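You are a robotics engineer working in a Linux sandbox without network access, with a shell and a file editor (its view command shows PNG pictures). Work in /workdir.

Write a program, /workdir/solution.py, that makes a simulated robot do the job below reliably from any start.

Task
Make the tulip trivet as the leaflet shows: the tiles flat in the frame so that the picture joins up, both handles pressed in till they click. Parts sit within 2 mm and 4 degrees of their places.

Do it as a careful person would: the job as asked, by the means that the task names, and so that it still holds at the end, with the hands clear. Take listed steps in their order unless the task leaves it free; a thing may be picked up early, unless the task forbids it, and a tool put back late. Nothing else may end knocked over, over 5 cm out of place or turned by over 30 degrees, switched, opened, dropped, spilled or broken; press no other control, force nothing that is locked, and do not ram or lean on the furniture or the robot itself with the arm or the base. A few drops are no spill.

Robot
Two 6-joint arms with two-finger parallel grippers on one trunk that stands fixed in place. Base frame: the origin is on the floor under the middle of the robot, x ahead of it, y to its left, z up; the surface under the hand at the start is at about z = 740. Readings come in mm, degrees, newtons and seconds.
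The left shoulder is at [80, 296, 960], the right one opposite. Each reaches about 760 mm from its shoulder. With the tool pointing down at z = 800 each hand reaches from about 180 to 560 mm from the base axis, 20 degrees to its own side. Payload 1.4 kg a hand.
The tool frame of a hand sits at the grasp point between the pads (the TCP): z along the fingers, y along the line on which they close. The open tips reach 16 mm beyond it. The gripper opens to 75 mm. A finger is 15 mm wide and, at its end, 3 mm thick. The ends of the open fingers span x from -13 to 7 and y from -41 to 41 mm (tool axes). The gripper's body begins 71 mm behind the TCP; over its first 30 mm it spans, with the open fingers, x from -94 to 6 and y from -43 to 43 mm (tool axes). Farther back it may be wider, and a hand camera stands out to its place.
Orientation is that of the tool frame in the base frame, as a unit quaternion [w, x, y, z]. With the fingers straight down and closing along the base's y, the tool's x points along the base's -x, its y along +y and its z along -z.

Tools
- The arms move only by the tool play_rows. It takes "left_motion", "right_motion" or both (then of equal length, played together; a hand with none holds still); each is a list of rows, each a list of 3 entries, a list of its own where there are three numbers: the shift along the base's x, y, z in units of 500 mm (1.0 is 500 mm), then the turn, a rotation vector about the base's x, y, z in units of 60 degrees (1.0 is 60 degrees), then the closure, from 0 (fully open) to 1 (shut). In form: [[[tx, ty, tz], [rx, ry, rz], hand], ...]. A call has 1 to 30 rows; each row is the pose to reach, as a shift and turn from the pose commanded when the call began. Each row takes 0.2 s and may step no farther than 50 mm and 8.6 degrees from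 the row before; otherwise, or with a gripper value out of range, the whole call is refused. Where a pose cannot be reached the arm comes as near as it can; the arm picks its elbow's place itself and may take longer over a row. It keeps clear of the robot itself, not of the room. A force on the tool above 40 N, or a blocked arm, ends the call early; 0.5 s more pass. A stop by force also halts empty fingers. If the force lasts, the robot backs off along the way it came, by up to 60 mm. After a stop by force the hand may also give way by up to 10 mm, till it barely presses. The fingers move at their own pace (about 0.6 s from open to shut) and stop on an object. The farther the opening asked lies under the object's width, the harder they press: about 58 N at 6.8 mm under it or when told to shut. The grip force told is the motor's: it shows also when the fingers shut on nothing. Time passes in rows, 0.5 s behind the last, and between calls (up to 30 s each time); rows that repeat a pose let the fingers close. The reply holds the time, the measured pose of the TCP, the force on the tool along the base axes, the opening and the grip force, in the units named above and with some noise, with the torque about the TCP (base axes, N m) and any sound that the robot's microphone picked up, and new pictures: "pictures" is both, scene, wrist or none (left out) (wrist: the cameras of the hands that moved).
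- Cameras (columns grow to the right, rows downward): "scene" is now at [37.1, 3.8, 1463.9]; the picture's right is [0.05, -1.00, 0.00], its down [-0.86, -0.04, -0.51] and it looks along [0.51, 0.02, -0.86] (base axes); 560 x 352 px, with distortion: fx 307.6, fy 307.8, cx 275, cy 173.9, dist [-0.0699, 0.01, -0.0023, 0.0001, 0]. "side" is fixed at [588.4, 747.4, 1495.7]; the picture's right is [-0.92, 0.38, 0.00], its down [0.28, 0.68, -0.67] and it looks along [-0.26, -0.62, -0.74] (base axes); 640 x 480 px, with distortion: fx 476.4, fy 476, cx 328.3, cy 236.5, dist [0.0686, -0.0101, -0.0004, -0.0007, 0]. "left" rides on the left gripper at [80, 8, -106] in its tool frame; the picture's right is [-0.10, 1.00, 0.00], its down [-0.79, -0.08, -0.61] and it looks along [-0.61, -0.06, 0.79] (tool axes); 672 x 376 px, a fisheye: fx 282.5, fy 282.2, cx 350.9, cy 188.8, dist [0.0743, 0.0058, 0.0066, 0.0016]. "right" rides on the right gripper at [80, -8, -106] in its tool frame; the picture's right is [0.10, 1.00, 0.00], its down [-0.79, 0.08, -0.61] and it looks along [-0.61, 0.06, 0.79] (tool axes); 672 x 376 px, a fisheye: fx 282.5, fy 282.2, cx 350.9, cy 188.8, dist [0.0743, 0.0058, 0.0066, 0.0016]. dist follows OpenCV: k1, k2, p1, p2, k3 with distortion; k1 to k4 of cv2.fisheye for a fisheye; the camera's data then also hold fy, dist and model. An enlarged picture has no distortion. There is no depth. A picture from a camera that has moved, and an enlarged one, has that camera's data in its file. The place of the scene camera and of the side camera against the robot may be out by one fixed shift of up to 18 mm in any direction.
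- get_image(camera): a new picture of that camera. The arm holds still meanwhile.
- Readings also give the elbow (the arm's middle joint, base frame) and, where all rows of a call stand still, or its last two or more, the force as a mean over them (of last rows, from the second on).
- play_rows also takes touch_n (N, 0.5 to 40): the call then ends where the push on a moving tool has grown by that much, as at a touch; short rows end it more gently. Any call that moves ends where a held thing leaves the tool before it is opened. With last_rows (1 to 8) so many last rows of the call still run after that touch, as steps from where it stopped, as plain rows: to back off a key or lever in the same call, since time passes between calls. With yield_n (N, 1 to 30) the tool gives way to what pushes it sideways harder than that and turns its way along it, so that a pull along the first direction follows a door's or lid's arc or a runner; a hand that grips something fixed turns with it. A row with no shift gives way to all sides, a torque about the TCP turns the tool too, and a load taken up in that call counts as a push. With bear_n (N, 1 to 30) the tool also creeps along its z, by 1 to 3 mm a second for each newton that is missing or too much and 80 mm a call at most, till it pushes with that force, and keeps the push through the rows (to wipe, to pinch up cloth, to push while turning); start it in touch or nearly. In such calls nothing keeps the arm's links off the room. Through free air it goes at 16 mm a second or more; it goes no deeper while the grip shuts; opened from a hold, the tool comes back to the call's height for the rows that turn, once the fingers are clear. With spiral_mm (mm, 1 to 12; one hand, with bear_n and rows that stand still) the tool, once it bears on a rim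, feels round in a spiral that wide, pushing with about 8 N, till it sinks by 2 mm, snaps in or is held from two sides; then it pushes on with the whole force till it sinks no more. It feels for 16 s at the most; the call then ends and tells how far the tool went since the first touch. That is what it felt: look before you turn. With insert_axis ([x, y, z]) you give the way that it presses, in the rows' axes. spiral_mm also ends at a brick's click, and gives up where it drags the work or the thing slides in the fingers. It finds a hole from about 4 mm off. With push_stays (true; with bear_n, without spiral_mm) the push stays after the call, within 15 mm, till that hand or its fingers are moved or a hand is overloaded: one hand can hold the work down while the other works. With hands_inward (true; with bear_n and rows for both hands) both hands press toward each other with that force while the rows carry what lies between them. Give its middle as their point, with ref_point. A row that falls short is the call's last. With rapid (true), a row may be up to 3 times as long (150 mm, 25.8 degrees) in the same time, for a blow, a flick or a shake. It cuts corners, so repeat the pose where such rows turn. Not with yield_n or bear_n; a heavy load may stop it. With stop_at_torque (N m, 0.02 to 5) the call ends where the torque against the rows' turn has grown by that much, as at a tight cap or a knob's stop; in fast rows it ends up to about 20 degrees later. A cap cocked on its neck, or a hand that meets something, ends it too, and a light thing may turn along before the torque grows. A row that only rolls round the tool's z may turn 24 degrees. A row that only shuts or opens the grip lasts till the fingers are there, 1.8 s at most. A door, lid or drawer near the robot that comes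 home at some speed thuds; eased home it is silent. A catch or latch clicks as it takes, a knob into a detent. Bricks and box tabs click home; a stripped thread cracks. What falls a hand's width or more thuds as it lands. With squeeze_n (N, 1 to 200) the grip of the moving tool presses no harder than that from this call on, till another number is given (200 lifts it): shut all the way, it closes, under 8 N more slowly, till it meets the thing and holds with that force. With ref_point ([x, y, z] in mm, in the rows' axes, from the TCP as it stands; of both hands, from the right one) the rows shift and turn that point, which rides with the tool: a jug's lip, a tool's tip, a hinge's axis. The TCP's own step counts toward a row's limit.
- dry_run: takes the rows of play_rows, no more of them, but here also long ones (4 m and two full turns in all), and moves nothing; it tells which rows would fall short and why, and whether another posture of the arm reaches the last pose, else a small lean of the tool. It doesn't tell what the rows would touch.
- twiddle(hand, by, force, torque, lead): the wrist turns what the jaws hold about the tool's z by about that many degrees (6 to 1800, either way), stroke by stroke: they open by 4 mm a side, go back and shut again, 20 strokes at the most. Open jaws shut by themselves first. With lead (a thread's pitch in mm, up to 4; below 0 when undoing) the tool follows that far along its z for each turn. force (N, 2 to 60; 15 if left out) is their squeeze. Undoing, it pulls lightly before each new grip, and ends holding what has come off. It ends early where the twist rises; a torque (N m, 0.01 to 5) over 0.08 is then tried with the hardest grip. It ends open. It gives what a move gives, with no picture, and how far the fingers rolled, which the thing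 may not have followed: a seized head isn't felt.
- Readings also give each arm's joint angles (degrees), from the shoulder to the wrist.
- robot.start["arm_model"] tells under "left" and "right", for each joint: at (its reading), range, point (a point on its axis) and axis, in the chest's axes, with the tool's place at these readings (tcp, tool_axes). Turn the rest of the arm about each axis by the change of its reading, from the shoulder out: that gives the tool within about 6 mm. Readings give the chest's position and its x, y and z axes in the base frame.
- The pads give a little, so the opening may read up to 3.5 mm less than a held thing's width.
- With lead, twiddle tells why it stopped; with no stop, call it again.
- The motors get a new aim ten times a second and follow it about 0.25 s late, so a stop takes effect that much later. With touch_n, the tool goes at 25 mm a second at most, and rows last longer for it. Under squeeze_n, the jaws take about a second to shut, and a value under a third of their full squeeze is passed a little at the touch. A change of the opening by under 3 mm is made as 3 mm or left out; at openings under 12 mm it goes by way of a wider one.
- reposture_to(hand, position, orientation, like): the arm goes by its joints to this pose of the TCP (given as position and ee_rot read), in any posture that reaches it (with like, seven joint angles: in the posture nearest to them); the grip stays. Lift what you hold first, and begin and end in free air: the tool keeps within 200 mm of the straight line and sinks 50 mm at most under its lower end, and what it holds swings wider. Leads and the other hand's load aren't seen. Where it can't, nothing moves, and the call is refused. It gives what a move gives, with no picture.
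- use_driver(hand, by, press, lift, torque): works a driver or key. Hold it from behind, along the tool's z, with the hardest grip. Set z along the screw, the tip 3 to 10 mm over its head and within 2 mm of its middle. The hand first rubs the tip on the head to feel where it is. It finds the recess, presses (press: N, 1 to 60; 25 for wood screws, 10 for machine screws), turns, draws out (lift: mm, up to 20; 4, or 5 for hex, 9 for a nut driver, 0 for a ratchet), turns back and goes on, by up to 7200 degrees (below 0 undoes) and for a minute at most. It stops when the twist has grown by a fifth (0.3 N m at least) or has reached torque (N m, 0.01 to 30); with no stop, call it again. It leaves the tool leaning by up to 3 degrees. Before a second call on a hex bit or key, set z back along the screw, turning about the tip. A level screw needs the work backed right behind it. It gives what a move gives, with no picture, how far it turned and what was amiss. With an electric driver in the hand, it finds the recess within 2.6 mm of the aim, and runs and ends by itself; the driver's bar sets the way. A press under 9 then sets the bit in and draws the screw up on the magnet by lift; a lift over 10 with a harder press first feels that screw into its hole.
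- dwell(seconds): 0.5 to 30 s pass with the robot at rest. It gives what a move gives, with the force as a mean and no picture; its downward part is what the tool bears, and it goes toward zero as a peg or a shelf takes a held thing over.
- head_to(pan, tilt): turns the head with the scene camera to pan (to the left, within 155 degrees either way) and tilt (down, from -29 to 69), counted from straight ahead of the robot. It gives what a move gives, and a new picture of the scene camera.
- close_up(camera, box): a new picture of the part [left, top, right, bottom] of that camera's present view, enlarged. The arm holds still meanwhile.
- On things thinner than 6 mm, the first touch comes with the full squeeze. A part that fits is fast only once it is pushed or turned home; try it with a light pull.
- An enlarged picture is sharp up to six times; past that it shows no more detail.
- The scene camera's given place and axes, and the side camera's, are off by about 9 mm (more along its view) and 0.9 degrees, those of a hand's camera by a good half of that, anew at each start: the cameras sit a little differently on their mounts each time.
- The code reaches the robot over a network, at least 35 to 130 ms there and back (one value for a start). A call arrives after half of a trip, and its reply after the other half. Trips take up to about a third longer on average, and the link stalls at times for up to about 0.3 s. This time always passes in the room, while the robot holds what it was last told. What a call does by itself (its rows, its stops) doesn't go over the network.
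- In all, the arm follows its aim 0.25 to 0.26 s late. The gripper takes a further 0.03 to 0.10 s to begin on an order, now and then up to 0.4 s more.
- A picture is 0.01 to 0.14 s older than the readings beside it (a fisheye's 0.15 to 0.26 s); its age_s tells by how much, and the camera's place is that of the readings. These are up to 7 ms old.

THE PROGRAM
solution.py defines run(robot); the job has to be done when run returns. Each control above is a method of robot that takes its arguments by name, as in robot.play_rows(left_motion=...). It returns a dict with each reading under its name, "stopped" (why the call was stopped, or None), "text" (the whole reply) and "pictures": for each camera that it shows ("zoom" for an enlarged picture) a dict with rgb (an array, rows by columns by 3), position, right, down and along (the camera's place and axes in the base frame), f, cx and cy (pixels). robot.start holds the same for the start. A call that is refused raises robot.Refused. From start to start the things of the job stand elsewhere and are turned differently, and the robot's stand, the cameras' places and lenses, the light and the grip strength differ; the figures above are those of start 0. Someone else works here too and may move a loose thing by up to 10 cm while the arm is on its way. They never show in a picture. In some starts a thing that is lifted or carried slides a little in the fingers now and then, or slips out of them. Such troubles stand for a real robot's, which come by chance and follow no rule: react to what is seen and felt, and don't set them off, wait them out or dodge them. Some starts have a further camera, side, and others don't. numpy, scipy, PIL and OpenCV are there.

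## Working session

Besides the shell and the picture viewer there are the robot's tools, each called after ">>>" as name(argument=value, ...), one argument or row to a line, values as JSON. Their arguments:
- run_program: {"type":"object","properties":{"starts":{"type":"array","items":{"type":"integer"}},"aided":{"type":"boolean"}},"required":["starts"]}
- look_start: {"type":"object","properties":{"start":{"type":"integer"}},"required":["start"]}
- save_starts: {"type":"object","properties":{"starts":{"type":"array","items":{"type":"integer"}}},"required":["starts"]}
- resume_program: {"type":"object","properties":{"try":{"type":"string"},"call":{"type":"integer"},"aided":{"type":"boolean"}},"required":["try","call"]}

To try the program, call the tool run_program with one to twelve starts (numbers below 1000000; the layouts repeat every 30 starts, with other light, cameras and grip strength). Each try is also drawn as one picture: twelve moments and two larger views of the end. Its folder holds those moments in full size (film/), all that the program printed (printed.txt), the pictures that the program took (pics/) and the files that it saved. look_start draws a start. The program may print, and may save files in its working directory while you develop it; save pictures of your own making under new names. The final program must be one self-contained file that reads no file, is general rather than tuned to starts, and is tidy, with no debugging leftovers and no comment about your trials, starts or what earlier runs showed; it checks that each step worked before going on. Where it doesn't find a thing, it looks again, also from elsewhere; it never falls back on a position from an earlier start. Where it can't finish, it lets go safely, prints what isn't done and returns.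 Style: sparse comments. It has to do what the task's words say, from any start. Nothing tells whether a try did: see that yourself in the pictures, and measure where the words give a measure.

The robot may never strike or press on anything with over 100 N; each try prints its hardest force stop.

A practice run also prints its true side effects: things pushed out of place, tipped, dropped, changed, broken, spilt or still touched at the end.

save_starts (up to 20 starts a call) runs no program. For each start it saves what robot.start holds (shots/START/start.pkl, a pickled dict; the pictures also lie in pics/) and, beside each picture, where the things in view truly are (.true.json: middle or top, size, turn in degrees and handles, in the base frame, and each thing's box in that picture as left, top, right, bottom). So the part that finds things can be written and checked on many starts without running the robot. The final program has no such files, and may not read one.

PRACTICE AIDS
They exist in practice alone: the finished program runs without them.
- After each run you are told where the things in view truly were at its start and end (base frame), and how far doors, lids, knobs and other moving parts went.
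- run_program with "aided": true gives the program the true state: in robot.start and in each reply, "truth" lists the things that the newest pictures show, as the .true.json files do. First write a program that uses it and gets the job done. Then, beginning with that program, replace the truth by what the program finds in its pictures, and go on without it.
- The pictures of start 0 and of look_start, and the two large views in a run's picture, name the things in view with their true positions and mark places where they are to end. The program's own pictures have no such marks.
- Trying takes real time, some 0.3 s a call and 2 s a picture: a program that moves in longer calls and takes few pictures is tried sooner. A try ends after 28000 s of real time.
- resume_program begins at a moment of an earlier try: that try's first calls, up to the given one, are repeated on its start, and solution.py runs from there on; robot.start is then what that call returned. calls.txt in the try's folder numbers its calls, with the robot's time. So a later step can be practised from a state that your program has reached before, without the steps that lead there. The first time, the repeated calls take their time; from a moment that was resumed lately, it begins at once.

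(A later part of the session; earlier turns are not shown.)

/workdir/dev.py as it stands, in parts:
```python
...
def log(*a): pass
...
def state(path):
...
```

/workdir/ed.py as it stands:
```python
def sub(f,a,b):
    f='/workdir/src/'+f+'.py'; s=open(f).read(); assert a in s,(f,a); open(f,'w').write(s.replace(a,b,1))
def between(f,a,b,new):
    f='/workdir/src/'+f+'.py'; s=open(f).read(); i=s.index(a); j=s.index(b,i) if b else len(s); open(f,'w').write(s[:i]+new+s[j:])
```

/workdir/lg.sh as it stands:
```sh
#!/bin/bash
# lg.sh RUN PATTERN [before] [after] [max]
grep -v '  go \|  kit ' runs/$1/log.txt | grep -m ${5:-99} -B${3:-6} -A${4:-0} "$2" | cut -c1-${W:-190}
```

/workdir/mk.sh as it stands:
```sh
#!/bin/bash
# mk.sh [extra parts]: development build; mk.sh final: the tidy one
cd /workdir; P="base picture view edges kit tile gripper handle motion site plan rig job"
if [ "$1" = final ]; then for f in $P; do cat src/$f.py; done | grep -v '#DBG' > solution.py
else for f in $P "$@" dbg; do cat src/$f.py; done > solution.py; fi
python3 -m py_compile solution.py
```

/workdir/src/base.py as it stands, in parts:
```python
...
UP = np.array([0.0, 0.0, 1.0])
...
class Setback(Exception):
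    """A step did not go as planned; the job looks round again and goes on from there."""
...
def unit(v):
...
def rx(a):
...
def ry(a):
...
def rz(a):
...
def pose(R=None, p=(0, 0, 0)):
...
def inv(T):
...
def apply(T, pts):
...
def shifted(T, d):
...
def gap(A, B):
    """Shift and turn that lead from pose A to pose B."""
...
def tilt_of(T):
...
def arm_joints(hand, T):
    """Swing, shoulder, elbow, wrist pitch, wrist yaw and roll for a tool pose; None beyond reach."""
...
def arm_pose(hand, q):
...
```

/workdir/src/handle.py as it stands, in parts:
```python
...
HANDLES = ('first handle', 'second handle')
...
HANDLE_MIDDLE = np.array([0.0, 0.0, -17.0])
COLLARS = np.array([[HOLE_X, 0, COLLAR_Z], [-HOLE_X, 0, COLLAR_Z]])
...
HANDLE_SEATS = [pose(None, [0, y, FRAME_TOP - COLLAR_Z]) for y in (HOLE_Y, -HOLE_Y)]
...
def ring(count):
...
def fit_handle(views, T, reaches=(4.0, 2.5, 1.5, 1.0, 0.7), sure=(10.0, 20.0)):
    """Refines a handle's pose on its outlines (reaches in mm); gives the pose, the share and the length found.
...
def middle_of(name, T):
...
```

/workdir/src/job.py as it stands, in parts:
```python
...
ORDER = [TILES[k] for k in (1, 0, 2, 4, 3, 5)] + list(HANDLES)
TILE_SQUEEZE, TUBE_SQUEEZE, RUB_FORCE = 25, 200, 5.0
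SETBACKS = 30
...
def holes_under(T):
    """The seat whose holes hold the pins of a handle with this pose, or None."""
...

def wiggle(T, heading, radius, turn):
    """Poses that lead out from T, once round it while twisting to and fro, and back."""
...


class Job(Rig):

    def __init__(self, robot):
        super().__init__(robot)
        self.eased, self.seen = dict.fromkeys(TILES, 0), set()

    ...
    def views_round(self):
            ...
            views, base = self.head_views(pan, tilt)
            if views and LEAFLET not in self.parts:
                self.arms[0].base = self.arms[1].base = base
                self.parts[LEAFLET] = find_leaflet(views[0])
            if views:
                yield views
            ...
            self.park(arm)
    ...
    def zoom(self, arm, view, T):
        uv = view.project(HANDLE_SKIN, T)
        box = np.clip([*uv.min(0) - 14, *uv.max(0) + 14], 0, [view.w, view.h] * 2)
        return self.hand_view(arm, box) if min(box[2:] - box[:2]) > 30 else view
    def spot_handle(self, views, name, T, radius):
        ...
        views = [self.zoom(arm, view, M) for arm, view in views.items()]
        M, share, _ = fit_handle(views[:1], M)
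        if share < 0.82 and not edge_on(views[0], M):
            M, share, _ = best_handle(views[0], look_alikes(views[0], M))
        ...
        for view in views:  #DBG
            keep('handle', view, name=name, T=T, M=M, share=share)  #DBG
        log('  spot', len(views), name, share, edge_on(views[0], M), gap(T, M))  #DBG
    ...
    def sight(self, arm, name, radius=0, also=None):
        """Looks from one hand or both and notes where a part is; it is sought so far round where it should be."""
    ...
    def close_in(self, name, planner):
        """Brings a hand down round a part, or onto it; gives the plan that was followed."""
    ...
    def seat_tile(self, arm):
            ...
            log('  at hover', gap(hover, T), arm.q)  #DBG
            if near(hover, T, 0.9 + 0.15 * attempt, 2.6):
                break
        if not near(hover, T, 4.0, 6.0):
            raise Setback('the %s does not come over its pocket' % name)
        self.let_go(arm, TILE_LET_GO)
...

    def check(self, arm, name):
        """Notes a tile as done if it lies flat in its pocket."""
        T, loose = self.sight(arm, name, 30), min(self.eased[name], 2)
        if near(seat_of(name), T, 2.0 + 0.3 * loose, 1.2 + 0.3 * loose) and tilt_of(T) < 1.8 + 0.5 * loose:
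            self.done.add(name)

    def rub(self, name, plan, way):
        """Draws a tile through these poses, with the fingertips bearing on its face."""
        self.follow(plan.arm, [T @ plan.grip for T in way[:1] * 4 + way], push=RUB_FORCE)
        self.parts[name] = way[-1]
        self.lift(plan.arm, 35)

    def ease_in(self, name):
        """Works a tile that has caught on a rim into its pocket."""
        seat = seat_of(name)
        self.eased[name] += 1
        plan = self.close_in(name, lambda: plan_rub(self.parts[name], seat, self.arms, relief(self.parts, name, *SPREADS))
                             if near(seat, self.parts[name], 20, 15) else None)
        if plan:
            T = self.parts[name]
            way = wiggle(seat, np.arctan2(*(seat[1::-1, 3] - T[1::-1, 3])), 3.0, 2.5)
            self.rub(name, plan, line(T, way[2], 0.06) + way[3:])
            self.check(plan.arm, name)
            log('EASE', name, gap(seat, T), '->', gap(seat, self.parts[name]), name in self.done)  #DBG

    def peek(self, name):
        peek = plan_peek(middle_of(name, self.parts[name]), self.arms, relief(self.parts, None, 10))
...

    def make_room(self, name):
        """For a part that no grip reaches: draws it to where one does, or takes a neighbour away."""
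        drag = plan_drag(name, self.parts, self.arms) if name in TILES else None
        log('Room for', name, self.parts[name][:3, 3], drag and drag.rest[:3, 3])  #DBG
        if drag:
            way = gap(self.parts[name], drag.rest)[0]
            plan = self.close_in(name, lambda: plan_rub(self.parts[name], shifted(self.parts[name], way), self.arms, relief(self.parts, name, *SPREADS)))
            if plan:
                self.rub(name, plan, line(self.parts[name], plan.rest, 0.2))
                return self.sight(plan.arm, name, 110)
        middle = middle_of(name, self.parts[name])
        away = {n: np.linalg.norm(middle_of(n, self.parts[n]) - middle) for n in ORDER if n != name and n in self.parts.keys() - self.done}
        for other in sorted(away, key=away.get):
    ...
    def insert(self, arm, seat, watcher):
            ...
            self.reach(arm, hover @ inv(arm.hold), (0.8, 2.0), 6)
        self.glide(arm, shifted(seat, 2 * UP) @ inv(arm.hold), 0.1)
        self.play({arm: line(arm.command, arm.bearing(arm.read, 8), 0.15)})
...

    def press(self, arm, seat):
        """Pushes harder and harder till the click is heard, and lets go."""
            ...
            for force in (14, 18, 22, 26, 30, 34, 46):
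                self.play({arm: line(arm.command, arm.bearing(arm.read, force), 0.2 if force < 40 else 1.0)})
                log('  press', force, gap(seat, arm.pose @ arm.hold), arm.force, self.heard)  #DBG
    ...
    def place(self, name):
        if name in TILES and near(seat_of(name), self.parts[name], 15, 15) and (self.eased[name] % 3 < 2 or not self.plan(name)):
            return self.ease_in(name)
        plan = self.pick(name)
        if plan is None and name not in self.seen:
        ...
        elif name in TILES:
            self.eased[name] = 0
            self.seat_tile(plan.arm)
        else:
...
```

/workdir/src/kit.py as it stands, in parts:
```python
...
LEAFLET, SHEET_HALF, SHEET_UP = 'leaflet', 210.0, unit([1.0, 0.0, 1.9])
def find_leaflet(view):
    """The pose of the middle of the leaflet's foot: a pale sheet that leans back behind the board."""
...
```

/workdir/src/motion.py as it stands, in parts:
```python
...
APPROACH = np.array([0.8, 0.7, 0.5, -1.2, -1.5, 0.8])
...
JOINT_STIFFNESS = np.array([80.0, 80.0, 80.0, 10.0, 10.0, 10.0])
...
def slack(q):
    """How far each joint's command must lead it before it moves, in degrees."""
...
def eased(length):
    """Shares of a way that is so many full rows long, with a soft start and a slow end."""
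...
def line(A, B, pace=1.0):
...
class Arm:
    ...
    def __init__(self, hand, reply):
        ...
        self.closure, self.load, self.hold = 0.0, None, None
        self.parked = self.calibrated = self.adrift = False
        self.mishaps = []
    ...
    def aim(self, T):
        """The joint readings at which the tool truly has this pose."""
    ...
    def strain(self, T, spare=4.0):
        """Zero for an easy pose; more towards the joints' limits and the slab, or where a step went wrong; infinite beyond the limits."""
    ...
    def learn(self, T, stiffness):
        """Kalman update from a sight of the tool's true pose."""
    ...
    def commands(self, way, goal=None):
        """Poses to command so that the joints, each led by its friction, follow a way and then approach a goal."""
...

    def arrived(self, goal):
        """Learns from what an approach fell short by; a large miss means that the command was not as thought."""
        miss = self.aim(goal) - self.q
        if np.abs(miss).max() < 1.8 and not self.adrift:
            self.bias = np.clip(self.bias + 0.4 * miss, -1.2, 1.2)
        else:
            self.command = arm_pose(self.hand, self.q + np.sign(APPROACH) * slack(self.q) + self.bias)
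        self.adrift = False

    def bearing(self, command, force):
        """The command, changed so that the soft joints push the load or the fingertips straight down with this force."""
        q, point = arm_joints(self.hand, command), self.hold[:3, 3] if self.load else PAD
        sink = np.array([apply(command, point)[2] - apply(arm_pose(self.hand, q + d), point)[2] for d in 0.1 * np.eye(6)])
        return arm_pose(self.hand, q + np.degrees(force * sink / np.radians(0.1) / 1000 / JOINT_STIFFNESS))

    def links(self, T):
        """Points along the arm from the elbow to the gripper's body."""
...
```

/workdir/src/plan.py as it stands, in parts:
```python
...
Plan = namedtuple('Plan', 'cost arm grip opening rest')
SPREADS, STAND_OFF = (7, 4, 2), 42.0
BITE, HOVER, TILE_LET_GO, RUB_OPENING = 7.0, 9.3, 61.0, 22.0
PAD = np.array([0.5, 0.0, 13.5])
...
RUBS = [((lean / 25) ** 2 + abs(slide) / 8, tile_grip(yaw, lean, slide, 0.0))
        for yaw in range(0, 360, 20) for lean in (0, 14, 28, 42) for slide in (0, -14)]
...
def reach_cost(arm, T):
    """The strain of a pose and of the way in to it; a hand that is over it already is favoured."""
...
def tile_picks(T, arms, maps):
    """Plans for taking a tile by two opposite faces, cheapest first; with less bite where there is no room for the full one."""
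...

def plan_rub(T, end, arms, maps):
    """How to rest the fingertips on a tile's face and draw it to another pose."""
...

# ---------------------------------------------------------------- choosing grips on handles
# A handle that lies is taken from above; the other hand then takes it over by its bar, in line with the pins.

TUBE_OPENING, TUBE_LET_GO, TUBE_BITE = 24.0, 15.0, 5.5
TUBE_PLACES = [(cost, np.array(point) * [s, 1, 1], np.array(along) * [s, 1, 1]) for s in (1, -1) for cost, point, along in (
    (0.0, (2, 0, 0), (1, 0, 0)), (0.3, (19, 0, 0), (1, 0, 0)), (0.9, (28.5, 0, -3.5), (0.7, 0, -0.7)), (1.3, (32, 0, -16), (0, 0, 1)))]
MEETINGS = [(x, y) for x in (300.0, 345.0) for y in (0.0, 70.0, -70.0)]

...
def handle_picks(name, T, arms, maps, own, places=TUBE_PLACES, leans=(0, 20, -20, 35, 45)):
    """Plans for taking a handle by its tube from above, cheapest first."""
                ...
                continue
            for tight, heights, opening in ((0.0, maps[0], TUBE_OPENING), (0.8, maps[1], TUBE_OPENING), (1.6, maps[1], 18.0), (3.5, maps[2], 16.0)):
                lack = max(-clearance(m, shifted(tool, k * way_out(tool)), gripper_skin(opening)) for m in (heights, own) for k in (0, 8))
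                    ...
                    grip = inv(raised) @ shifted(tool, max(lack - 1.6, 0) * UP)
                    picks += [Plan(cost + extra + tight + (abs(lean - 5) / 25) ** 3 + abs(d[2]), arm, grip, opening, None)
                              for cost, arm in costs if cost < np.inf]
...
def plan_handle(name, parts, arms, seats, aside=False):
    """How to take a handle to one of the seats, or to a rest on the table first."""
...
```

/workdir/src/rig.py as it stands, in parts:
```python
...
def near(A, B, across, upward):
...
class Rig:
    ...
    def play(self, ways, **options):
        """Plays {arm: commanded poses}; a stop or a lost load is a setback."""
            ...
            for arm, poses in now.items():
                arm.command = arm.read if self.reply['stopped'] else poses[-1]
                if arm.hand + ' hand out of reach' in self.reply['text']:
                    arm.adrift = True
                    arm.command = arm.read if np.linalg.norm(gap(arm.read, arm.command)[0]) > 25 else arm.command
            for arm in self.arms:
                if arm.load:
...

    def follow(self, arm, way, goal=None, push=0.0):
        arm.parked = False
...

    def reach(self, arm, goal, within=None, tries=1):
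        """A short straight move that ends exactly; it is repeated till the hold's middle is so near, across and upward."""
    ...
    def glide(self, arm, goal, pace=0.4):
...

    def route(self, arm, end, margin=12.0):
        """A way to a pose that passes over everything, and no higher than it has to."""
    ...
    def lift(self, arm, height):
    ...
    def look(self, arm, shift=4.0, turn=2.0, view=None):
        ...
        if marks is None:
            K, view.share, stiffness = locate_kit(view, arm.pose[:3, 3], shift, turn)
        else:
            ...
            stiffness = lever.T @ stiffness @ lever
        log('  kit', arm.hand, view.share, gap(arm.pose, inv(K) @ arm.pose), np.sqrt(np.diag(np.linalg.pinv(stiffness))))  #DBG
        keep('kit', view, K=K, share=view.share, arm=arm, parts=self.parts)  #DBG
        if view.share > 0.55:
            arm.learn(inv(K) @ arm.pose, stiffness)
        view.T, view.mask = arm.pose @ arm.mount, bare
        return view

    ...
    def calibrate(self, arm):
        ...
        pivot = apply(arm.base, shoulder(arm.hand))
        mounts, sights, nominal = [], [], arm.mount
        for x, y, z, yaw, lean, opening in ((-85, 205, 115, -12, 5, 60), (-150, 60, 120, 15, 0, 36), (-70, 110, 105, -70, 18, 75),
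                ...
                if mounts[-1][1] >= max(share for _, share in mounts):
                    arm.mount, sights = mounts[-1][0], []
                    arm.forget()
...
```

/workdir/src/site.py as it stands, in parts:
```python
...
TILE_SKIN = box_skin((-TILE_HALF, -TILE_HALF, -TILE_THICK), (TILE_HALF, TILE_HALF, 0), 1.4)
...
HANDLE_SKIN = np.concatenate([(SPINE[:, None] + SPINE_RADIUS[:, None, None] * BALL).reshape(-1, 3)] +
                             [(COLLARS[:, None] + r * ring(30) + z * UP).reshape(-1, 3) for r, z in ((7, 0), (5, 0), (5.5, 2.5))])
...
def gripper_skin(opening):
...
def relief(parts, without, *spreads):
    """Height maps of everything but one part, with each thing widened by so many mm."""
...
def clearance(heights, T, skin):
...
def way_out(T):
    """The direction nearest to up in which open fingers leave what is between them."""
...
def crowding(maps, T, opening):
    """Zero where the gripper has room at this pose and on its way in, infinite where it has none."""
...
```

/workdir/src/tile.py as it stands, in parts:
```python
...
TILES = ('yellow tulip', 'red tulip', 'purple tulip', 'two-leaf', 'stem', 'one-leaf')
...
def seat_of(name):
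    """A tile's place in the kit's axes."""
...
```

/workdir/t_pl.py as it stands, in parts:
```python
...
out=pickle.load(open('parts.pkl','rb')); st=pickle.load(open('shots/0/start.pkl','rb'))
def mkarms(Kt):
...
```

View /workdir/v/a.png

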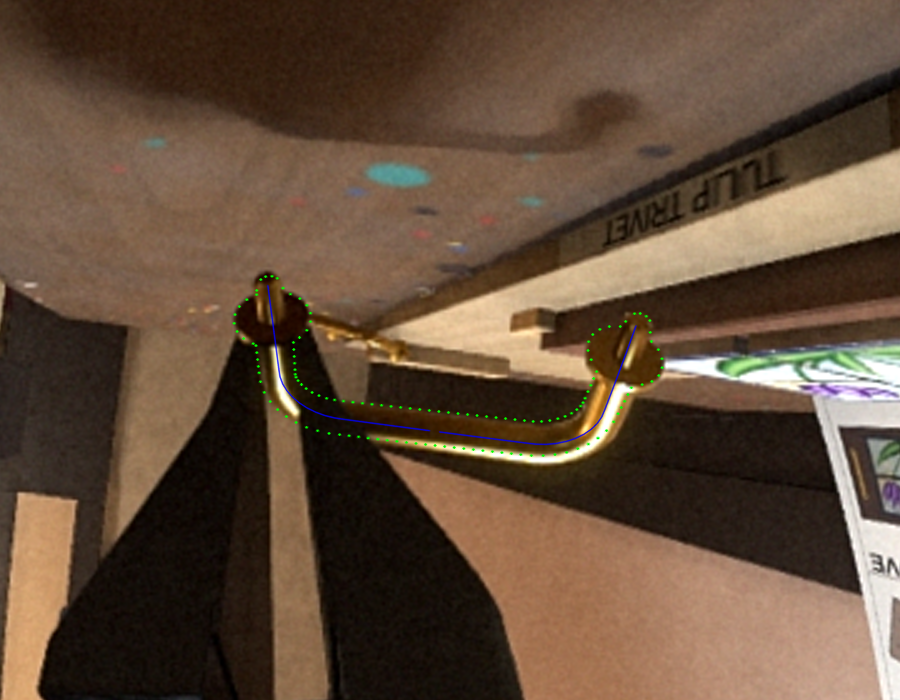

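```bash
cd /workdir && cp -r src src_024 && cat > /tmp/p.py <<'E'
from ed import *
# 1
sub('rig','def route(self, arm, end, margin=12.0):','def route(self, arm, end, margin=20.0):')
# 2
between('motion','    def arrived(self, goal):','    def links(','''    def arrived(self, goal):
        """Learns from what an approach fell short by, or, after a stop, what the command must be."""
        miss = self.aim(goal) - self.q
        if self.adrift:
            self.command = arm_pose(self.hand, self.q + np.sign(APPROACH) * slack(self.q) + self.bias)
        elif np.abs(miss).max() < 2.5:
            self.bias = np.clip(self.bias + 0.4 * miss, -2.0, 2.0)
        self.adrift = False

    def bearing(self, command, force):
        """The command, changed so that the soft joints push the load or the fingertips with this force."""
        q, point = arm_joints(self.hand, command), self.hold[:3, 3] if self.load else PAD
        levers = np.array([apply(arm_pose(self.hand, q + d), point) - apply(command, point) for d in 0.1 * np.eye(6)]) / np.radians(0.1)
        return arm_pose(self.hand, q + np.degrees(levers @ (force @ self.base[:3, :3]) / 1000 / JOINT_STIFFNESS))

''')
sub('rig','''                arm.command = arm.read if self.reply['stopped'] else poses[-1]
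                if arm.hand + ' hand out of reach' in self.reply['text']:
                    arm.adrift = True
                    arm.command = arm.read if np.linalg.norm(gap(arm.read, arm.command)[0]) > 25 else arm.command
''','''                short = arm.hand + ' hand out of reach' in self.reply['text']
                lost = self.reply['stopped'] or short and np.linalg.norm(gap(arm.read, poses[-1])[0]) > 25
                arm.command, arm.adrift = arm.read if lost else poses[-1], bool(arm.adrift or short or lost)
''')
between('rig','    def follow(self, arm, way, goal=None, push=0.0):','    def reach(','''    def follow(self, arm, way, goal=None):
        arm.parked = False
        self.play({arm: arm.commands(way, goal)})
        shift, turn = gap(way[-1] if goal is None else goal, arm.pose)
        log('  go', arm.hand, goal is not None, shift, turn, arm.bias, arm.adrift)  #DBG
        if not arm.adrift and (np.linalg.norm(shift) > 18 or np.linalg.norm(turn) > 7):
            arm.adrift = True
            raise Setback('something holds the %s hand up' % arm.hand)
        if goal is not None:
            arm.arrived(goal)

''')
# 3
sub('motion','self.parked = self.calibrated = self.adrift = False','self.parked = self.calibrated = self.adrift = self.sees_kit = False')
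sub('rig','''        if view.share > 0.55:
            arm.learn(inv(K) @ arm.pose, stiffness)
''','''        arm.sees_kit = share > 0.55
        if arm.sees_kit:
            arm.learn(inv(K) @ arm.pose, stiffness)
''')
s=open('src/rig.py').read()
s=s.replace('K, view.share, stiffness','K, share, stiffness').replace("arm.hand, view.share,","arm.hand, share,").replace('share=view.share','share=share')
s=s.replace('''            if view.share > 0.55:
                sights.append(view.share)
            if len(sights) == 3:
''','''            sights += arm.sees_kit
            if sights == 3:
''').replace('mounts, sights, nominal = [], [], arm.mount','mounts, sights, nominal = [], 0, arm.mount').replace('arm.mount, sights = mounts[-1][0], []','arm.mount, sights = mounts[-1][0], 0')
open('src/rig.py','w').write(s)
sub('job','''            if views and LEAFLET not in self.parts:
                self.arms[0].base = self.arms[1].base = base
                self.parts[LEAFLET] = find_leaflet(views[0])
''','''            log('  base', base is not None and gap(self.arms[0].base, base))  #DBG
            if views and not (LEAFLET in self.parts and near(self.arms[0].base, base, 8.0, 8.0)):
                self.parts[LEAFLET] = find_leaflet(views[0])
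                for arm in self.arms:
                    arm.base, arm.calibrated = base, False
''')
sub('job','''            if near(hover, T, 0.9 + 0.15 * attempt, 2.6):
                break
        if not near(hover, T, 4.0, 6.0):
''','''            if arm.sees_kit and near(hover, T, 0.9 + 0.15 * attempt, 2.6):
                break
        if not (arm.sees_kit and near(hover, T, 4.0, 6.0)):
''')
# 4
between('job','    def check(self, arm, name):','    def peek(','''    def check(self, arm, name):
        """Notes a tile as done if it lies flat in its pocket."""
        T = self.sight(arm, name, 30)
        if near(seat_of(name), T, 3.0, 2.4) and tilt_of(T) < 2.8:
            self.done.add(name)

    def drag(self, name, way):
        """Draws a tile by so much, with the fingertips bearing on its face; tells whether they could get at it."""
        plan = self.close_in(name, lambda: plan_rub(self.parts[name], way, self.arms, relief(self.parts, name, *SPREADS)))
        if plan:
            arm, start, end = plan.arm, self.parts[name], shifted(self.parts[name], way)
            self.play({arm: line(arm.command, arm.bearing(arm.command, -RUB_FORCE * UP), 0.2)})
            force = RUB_FORCE * (RUB_FRICTION * unit(way) - UP)
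            first = arm.bearing(arm.read, force)
            self.play({arm: line(arm.command, first, 0.1) + line(first, shifted(first, way @ arm.base[:3, :3]), 0.2)})
            self.parts[name] = arm.pose @ inv(plan.grip)
            self.play({arm: line(arm.command, arm.read, 0.4)})
            self.lift(arm, 35)
            self.check(arm, name)
            log('DRAG', name, way, gap(start, self.parts[name]), name in self.done)  #DBG
        return plan is not None

''')
between('job','    def make_room(self, name):','        middle = middle_of(name, self.parts[name])\n        away','''    def make_room(self, name):
        """For a part that no grip reaches: draws it into its pocket or to where one does, or takes a neighbour away."""
        log('Room for', name, self.parts[name][:3, 3])  #DBG
        if name in TILES:
            way = gap(self.parts[name], seat_of(name))[0] * [1, 1, 0]
            caught = near(seat_of(name), self.parts[name], 20, 15)
            way = way + 2 * unit(way) if caught else plan_drag(name, self.parts, self.arms)
            if way is not None and self.drag(name, way):
                return
''')
sub('job','''        if name in TILES and near(seat_of(name), self.parts[name], 15, 15) and (self.eased[name] % 3 < 2 or not self.plan(name)):
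            return self.ease_in(name)
''','')
sub('job','            self.eased[name] = 0\n','')
sub('job','self.eased, self.seen = dict.fromkeys(TILES, 0), set()','self.seen = set()')
between('job','def wiggle(','class Job','')
sub('job','TILE_SQUEEZE, TUBE_SQUEEZE, RUB_FORCE = 25, 200, 5.0','TILE_SQUEEZE, TUBE_SQUEEZE, RUB_FORCE, RUB_FRICTION = 25, 200, 5.0, 0.45')
between('job','        self.glide(arm, shifted(seat, 2 * UP) @ inv(arm.hold), 0.1)','    def press(','''        if not (arm.sees_kit or watcher.sees_kit):
            raise Setback('the frame is not where it was')
        self.glide(arm, shifted(seat, 2 * UP) @ inv(arm.hold), 0.1)
        self.play({arm: line(arm.command, arm.bearing(arm.read, -8 * UP), 0.15)})
        T = self.sight(watcher, name, also=arm)
        log('  inserted', gap(seat, T))  #DBG
        return holes_under(T) is not None

''')
sub('job','arm.bearing(arm.read, force), 0.2 if','arm.bearing(arm.read, -force * UP), 0.2 if')
between('plan','def plan_rub(T, end, arms, maps):','\n\n# ---------------------------------------------------------------- choosing grips on handles','''def plan_rub(T, way, arms, maps):
    """How to rest the fingertips on a tile's face and draw it by so much."""
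    best, end = Plan(np.inf, None, None, None, None), shifted(T, way)
    for arm, (cost, grip) in itertools.product(arms, RUBS):
        cost += reach_cost(arm, T @ grip) + arm.strain(end @ grip)
        if cost < best.cost:
            cost += max(crowding(maps, shifted(M, 2 * UP) @ grip, RUB_OPENING) for M in (T, end))
            best = min(best, Plan(cost, arm, grip, RUB_OPENING, None), key=lambda p: p.cost)
    return best if best.cost < np.inf else None


def plan_drag(name, parts, arms):
    """The shift that takes a tile that no grip reaches to where one does."""
    T, maps = parts[name], relief(parts, name, *SPREADS)
    bare, = relief(parts, name, 0)
    floor = min(clearance(bare, T, TILE_SKIN), 0) - 2.0
    best = (np.inf, None)
    for d in ring(12):
        free = next(s for s in range(8, 110, 4) if s > 100 or clearance(bare, shifted(T, s * d), TILE_SKIN) < floor) - 8
        for length in {min(free, 35), free} if free > 10 else ():
            picks = tile_picks(shifted(T, length * d), arms, maps)
            rub = picks and plan_rub(T, length * d, arms, maps)
            if rub:
                best = min(best, (rub.cost + picks[0].cost + length / 50, length * d), key=lambda b: b[0])
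    return best[1]
''')
# 5
sub('job','box = np.clip([*uv.min(0) - 14, *uv.max(0) + 14]','box = np.clip([*uv.min(0) - 22, *uv.max(0) + 22]')
sub('job','        M, share, _ = fit_handle(views[:1], M)\n','        M, share, _ = max((fit_handle(views[:1], start) for start in (M, T)), key=lambda fit: fit[1] * fit[2])\n')
# 6
sub('plan','(0.9, (28.5, 0, -3.5), (0.7, 0, -0.7)), (1.3, (32, 0, -16), (0, 0, 1))','(0.9, (27, 0, -5), (0.7, 0, -0.7)), (1.3, (32, 0, -14.5), (0, 0, 1))')
E
python3 /tmp/p.py && ./mk.sh && cat t_pl.py | head -40 && python3 t_ph.py 2>&1 | tail -24
```

```text
exec(open('dev.py').read())
import os
if not os.path.exists('parts.pkl'):
    out={}
    for s in range(10):
        L,V,Kt=world(s); P=find_tiles(V[:3],TILES); P.update(zip(HANDLES,[T for _,T in find_handles(V[:3],list(P.values()),2)])); out[s]=(P,Kt)
    pickle.dump(out,open('parts.pkl','wb'))
out=pickle.load(open('parts.pkl','rb')); st=pickle.load(open('shots/0/start.pkl','rb'))
def mkarms(Kt):
    arms=[Arm(h,st) for h in HANDS]
    for a in arms: a.base=inv(Kt)
    return arms
def descr(p):
    if p is None: return 'NONE'
    R=p.grip[:3,:3]; return '%s%.1f/%d%s%s'%(p.arm.hand[0],p.cost,round(np.degrees(np.arccos(-R[2,2]))),'' if p.opening>62 else 'n','' if p.rest is None else '>(%d)'%tilt_of(p.rest))
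if __name__=='__main__':
  for s,(P,Kt) in out.items():
    arms=mkarms(Kt); P=dict(P); t0=time.time(); txt=[]
    for n in [TILES[k] for k in (1,0,2,4,3,5)]:
        if n not in P: continue
        t=n[:3]
        for _ in range(3):
            p=plan_tile(n,P,arms); t+=' '+descr(p)
            if p is None or p.rest is None: break
            P[n]=pose(rz(yaw_of(p.rest)),[*p.rest[:2,3],TABLE+10])
        P[n]=seat_of(n); txt.append(t)
    print(s,'%.0fs'%(time.time()-t0),' | '.join(txt))
0 1s [-31. 322.] t0: l1.4 o24 at[-1. -1.] | [ -11. -365.] t75: r5.2 o24 at[26. -5.] take 1.1 x-0
1 3s [-35. 360.] t95: l5.5 o24 at[-26.  -4.] take 1.3 x5 | [  88. -374.] t90: r5.2 o24 at[-32. -16.] take 0.7 x1
2 2s [  13. -309.] t99: r5.5 o24 at[-32. -16.] take 1.0 x1 | [-76. 326.] t96: l5.4 o24 at[-26.  -4.] take 1.3 x5
3 1s [-72. 383.] t47: l7.4 o24 at[-22.  -4.] take 1.4 x7 | [ -51. -339.] t92: r6.9 o24 at[26. -4.] take 3.0 x-0
4 2s [ -46. -248.] t96: r4.9 o24 at[ 32. -16.] take 0.5 x1 | [  4. 385.] t95: l4.6 o24 at[27. -6.] take 0.2 x-1
5 2s [  19. -274.] t95: r4.9 o24 at[ 32. -16.] take 0.5 x1 | [ 83. 339.] t89: l5.3 o24 at[17. -0.] take 2.0 x-6
6 3s [-64. 207.] t93: l4.7 o24 at[-32. -16.] take 0.4 x-1 | [  50. -389.] t103: r6.2 o24 at[-31. -16.] take 1.6 x-0
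7 2s [-123. -290.] t99: r5.8 o24 at[-27.  -5.] take 0.6 x1 | [-97.  70.] t85: l5.4 o24 at[ 31. -17.] take 0.2 x-1
8 1s [   5. -307.] t93: r5.7 o24 at[ 32. -16.] take 0.5 x1 | [-66. 276.] t94: l4.9 o24 at[-32. -16.] take 0.5 x-1
9 3s [ -54. -331.] t91: r5.6 o24 at[-26.  -4.] take 1.6 x1 | [-32. 249.] t120: l11.5 o24 at[ 29. -15.] rest l5.3 o24 at[-32. -16.] take 0.5 x-1
```

```bash
cd /workdir && ls runs/024_start11/*.pkl; ./lg.sh 024_start11 'Room for' 6 12 1; cat > /tmp/q.py <<'E'
exec(open('dev.py').read())
j=state('024_start11/state425')
for n in HANDLES: print(n, j.parts[n][:3,3], j.parts[n][:3,:3].T.round(2).tolist(), n in j.done)
for n in HANDLES:
    if n not in j.done:
        p=j.plan(n); print(p and (p.cost,p.arm.hand,p.opening,apply(p.grip,PAD),p.rest is not None))
        T=j.parts[n]; print(apply(T,COLLARS), apply(T,[[-32,0,0],[32,0,0]]))
E
python3 /tmp/q.py
```

```text
runs/024_start11/kept.pkl
runs/024_start11/state308.pkl
runs/024_start11/state330.pkl
runs/024_start11/state425.pkl
runs/024_start11/state435.pkl
415 225   press 18 [-0.53 -0.24 -1.34] [-0.96 0.24 -1.07] [0.40 0.00 15.6] 
416 225   reply play_rows heard: snap
416 225   press 22 [-0.84 -0.37 -2.73] [-1.08 0.23 -1.07] [-4.0 -1.10 20.4] snap
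416 225 PRESS first handle right 22 [-4.0 -1.10 20.4] snap [1.02 0.21 -8.1]
421 225 plan second handle left 6.77 24.00 lean 20.00 [28.9 -1.29 -3.9] False
425 227   spot 1 second handle 0.86 False [3.3 1.93 -4.4] [1.56 2.55 1.45]
425 227 Room for second handle [-111.5 345.9 -3.4] None
425 227 setback: no grip reaches the second handle
432 227 survey {'second': ([-115.0, 343.0, 2.0], 102)}
432 227 plan second handle left 7.20 24.00 lean 20.00 [28.9 -1.29 -3.9] False
435 229   spot 1 second handle 0.83 False [3.6 2.28 -5.6] [1.95 3.0 1.95]
435 229 Room for second handle [-111.8 345.8 -3.6] None
435 229 setback: no grip reaches the second handle
442 229 survey {'second': ([-116.0, 343.0, 3.0], 103)}
442 229 plan second handle left 8.49 24.00 lean 20.00 [28.9 -1.30 -3.9] False
445 231   spot 1 second handle 0.84 False [4.0 2.67 -6.5] [1.42 5.0 1.93]
445 231 plan second handle left 7.77 24.00 lean 20.00 [29.2 0.11 -4.2] False
448 233   spot 1 second handle 0.90 False [0.29 0.37 -1.24] [-1.12 -1.23 -0.32]
448 233   at grip [0.13 -0.82 1.52] [1.17 1.08 0.34]
first handle [   0. -111.   42.] [[1.0, 0.0, 0.0], [0.0, 1.0, 0.0], [0.0, 0.0, 1.0]] True
second handle [-111.52  345.87   -3.43] [[0.1, -0.98, 0.18], [-0.17, 0.16, 0.97], [-0.98, -0.13, -0.15]] False
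None
[[-80.92 318.14   6.69]
 [-87.26 380.76  -4.94]] [[-114.69  377.18   -9.25]
 [-108.35  314.57    2.39]]
```

```bash
cd /workdir && cat > /tmp/p.py <<'E'
from ed import *
sub('plan','''MEETINGS = [''','''# Ways to get the fingers round the tube, tighter and tighter: cost, height map, opening, step aside, least bite.
TUBE_TRIES = ((0.0, 0, TUBE_OPENING, 0, 4.0), (0.8, 1, TUBE_OPENING, 0, 4.0), (1.6, 1, 18.0, 0, 4.0), (3.5, 2, 16.0, 0, 4.0),
              (5.0, 2, 18.0, 3, 4.0), (5.0, 2, 18.0, -3, 4.0), (8.0, 2, 16.0, 0, 1.5))
MEETINGS = [''')
between('plan','            for tight, heights, opening in ((0.0, maps[0]','                    picks += [Plan(','''            for tight, k, opening, aside, least in TUBE_TRIES:
                at, skin = shifted(tool, aside * tool[:3, 1]), gripper_skin(opening)
                rise = max(-clearance(m, shifted(at, d * way_out(at)), skin) for m in (maps[k], own) for d in (0, 8)) - 1.6
                if rise < TUBE_BITE - least:
                    grip = inv(raised) @ shifted(at, max(rise, 0) * UP)
''')
E
python3 /tmp/p.py; cat >> /tmp/q.py <<'E'
for s in ('435',):
    j=state('024_start11/state'+s); n=HANDLES[1]; T=j.parts[n]
    for p in handle_picks(n,T,j.arms,relief(j.parts,n,*SPREADS),relief({n:T},None,2)[0])[:8]: print(p.cost,p.arm.hand,p.opening,apply(p.grip,PAD))
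    p=j.plan(n); print(p and (p.cost,p.arm.hand,p.opening,apply(p.grip,PAD),p.rest is not None))
E
python3 /tmp/q.py;  python3 t_ph.py 2>&1 | tail -24
```

```text
first handle [   0. -111.   42.] [[1.0, 0.0, 0.0], [0.0, 1.0, 0.0], [0.0, 0.0, 1.0]] True
second handle [-111.52  345.87   -3.43] [[0.1, -0.98, 0.18], [-0.17, 0.16, 0.97], [-0.98, -0.13, -0.15]] False
(np.float64(13.638533095415799), 'left', 16.0, array([28.05,  2.13, -5.99]), False)
[[-80.92 318.14   6.69]
 [-87.26 380.76  -4.94]] [[-114.69  377.18   -9.25]
 [-108.35  314.57    2.39]]
8.19360994651039 left 18.0 [0.06 1.66 2.78]
(np.float64(16.560569353687157), 'left', 18.0, array([0.06, 1.66, 2.78]), True)
0 1s [-31. 322.] t0: l1.4 o24 at[-1. -1.] | [ -11. -365.] t75: r5.2 o24 at[26. -5.] take 1.1 x-0
1 3s [-35. 360.] t95: l5.5 o24 at[-26.  -4.] take 1.3 x5 | [  88. -374.] t90: r5.2 o24 at[-32. -16.] take 0.7 x1
2 2s [  13. -309.] t99: r5.5 o24 at[-32. -16.] take 1.0 x1 | [-76. 326.] t96: l5.4 o24 at[-26.  -4.] take 1.3 x5
3 1s [-72. 383.] t47: l7.4 o24 at[-22.  -4.] take 1.4 x7 | [ -51. -339.] t92: r6.9 o24 at[26. -4.] take 3.0 x-0
4 3s [ -46. -248.] t96: r4.9 o24 at[ 32. -16.] take 0.5 x1 | [  4. 385.] t95: l4.6 o24 at[27. -6.] take 0.2 x-1
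5 3s [  19. -274.] t95: r4.9 o24 at[ 32. -16.] take 0.5 x1 | [ 83. 339.] t89: l5.3 o24 at[17. -0.] take 2.0 x-6
6 4s [-64. 207.] t93: l4.7 o24 at[-32. -16.] take 0.4 x-1 | [  50. -389.] t103: r6.2 o24 at[-31. -16.] take 1.6 x-0
7 3s [-123. -290.] t99: r5.8 o24 at[-27.  -5.] take 0.6 x1 | [-97.  70.] t85: l5.4 o24 at[ 31. -17.] take 0.2 x-1
8 2s [   5. -307.] t93: r5.7 o24 at[ 32. -16.] take 0.5 x1 | [-66. 276.] t94: l4.9 o24 at[-32. -16.] take 0.5 x-1
9 3s [ -54. -331.] t91: r5.6 o24 at[-26.  -4.] take 1.6 x1 | [-32. 249.] t120: l11.5 o24 at[ 29. -15.] rest l5.3 o24 at[-32. -16.] take 0.5 x-1
```

```bash
cd /workdir && cat > t_rand.py <<'E'
exec(open('t_pl.py').read().split("if __name__")[0])
from scipy.optimize import minimize
rng=np.random.default_rng(int(sys.argv[1])); none=0; N=int(sys.argv[2]); costs=[]
for it in range(N):
    s=it%10; Kt=out[s][1]; arms=mkarms(Kt); P={n:seat_of(n) for n in TILES}; n=HANDLES[0]
    H,=relief(P,None,0); c=np.array([rng.uniform(-150,120),rng.choice([-1,1])*rng.uniform(0,410),0]); yaw=rng.uniform(0,360)
    def T_of(x):
        R=rz(yaw)@ry(x[1])@rx(97+x[0]); T=pose(R,c-R@HANDLE_MIDDLE); return shifted(T,-clearance(H,T,HANDLE_SKIN)*UP)
    f=lambda x: apply(T_of(x),[0,0,-11])[2]
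    g=[(a,b) for a in range(-36,37,4) for b in range(-20,21,2)]; T=T_of(min(g,key=f)); P[n]=T
    p=plan_handle(n,P,arms,list(HANDLE_SEATS))
    costs.append(p.cost if p else 99)
    if p is None or p.cost>13: print(s,Kt[:2,3],apply(T,HANDLE_MIDDLE).round(),round(yaw),round(tilt_of(T)),p and (round(p.cost,1),p.opening,p.rest is not None), len(handle_picks(n,T,arms,relief(P,n,*SPREADS),relief({n:T},None,2)[0])))
print(np.percentile(costs,[10,50,80,90,95]), np.mean(np.array(costs)==99))
E
(python3 t_rand.py 0 60 > /tmp/r0.txt 2>&1 &) ; python3 t_rand.py 1 60; sleep 20; cat /tmp/r0.txt
```

```text
[4.64 5.19 5.77 6.1  7.02] 0.0
[4.91 5.24 6.37 7.08 7.78] 0.0
```

```bash
cd /workdir && cat > src/e13.py <<'E'

_place, _DR = Job.place, {}
def _pl(self, name):
    if name in TILES and near(seat_of(name), self.parts[name], 20, 15) and _DR.get(name, 0) < 1:
        _DR[name] = 1
        return self.make_room(name)
    if name in ORDER[:2] and name + 'x' not in _DR:
        _DR[name + 'x'] = 1
        way = plan_drag(name, self.parts, self.arms)
        if way is not None: self.drag(name, way)
    return _place(self, name)
Job.place = _pl
E
./mk.sh e12 e13
```

```text
(no output)
```

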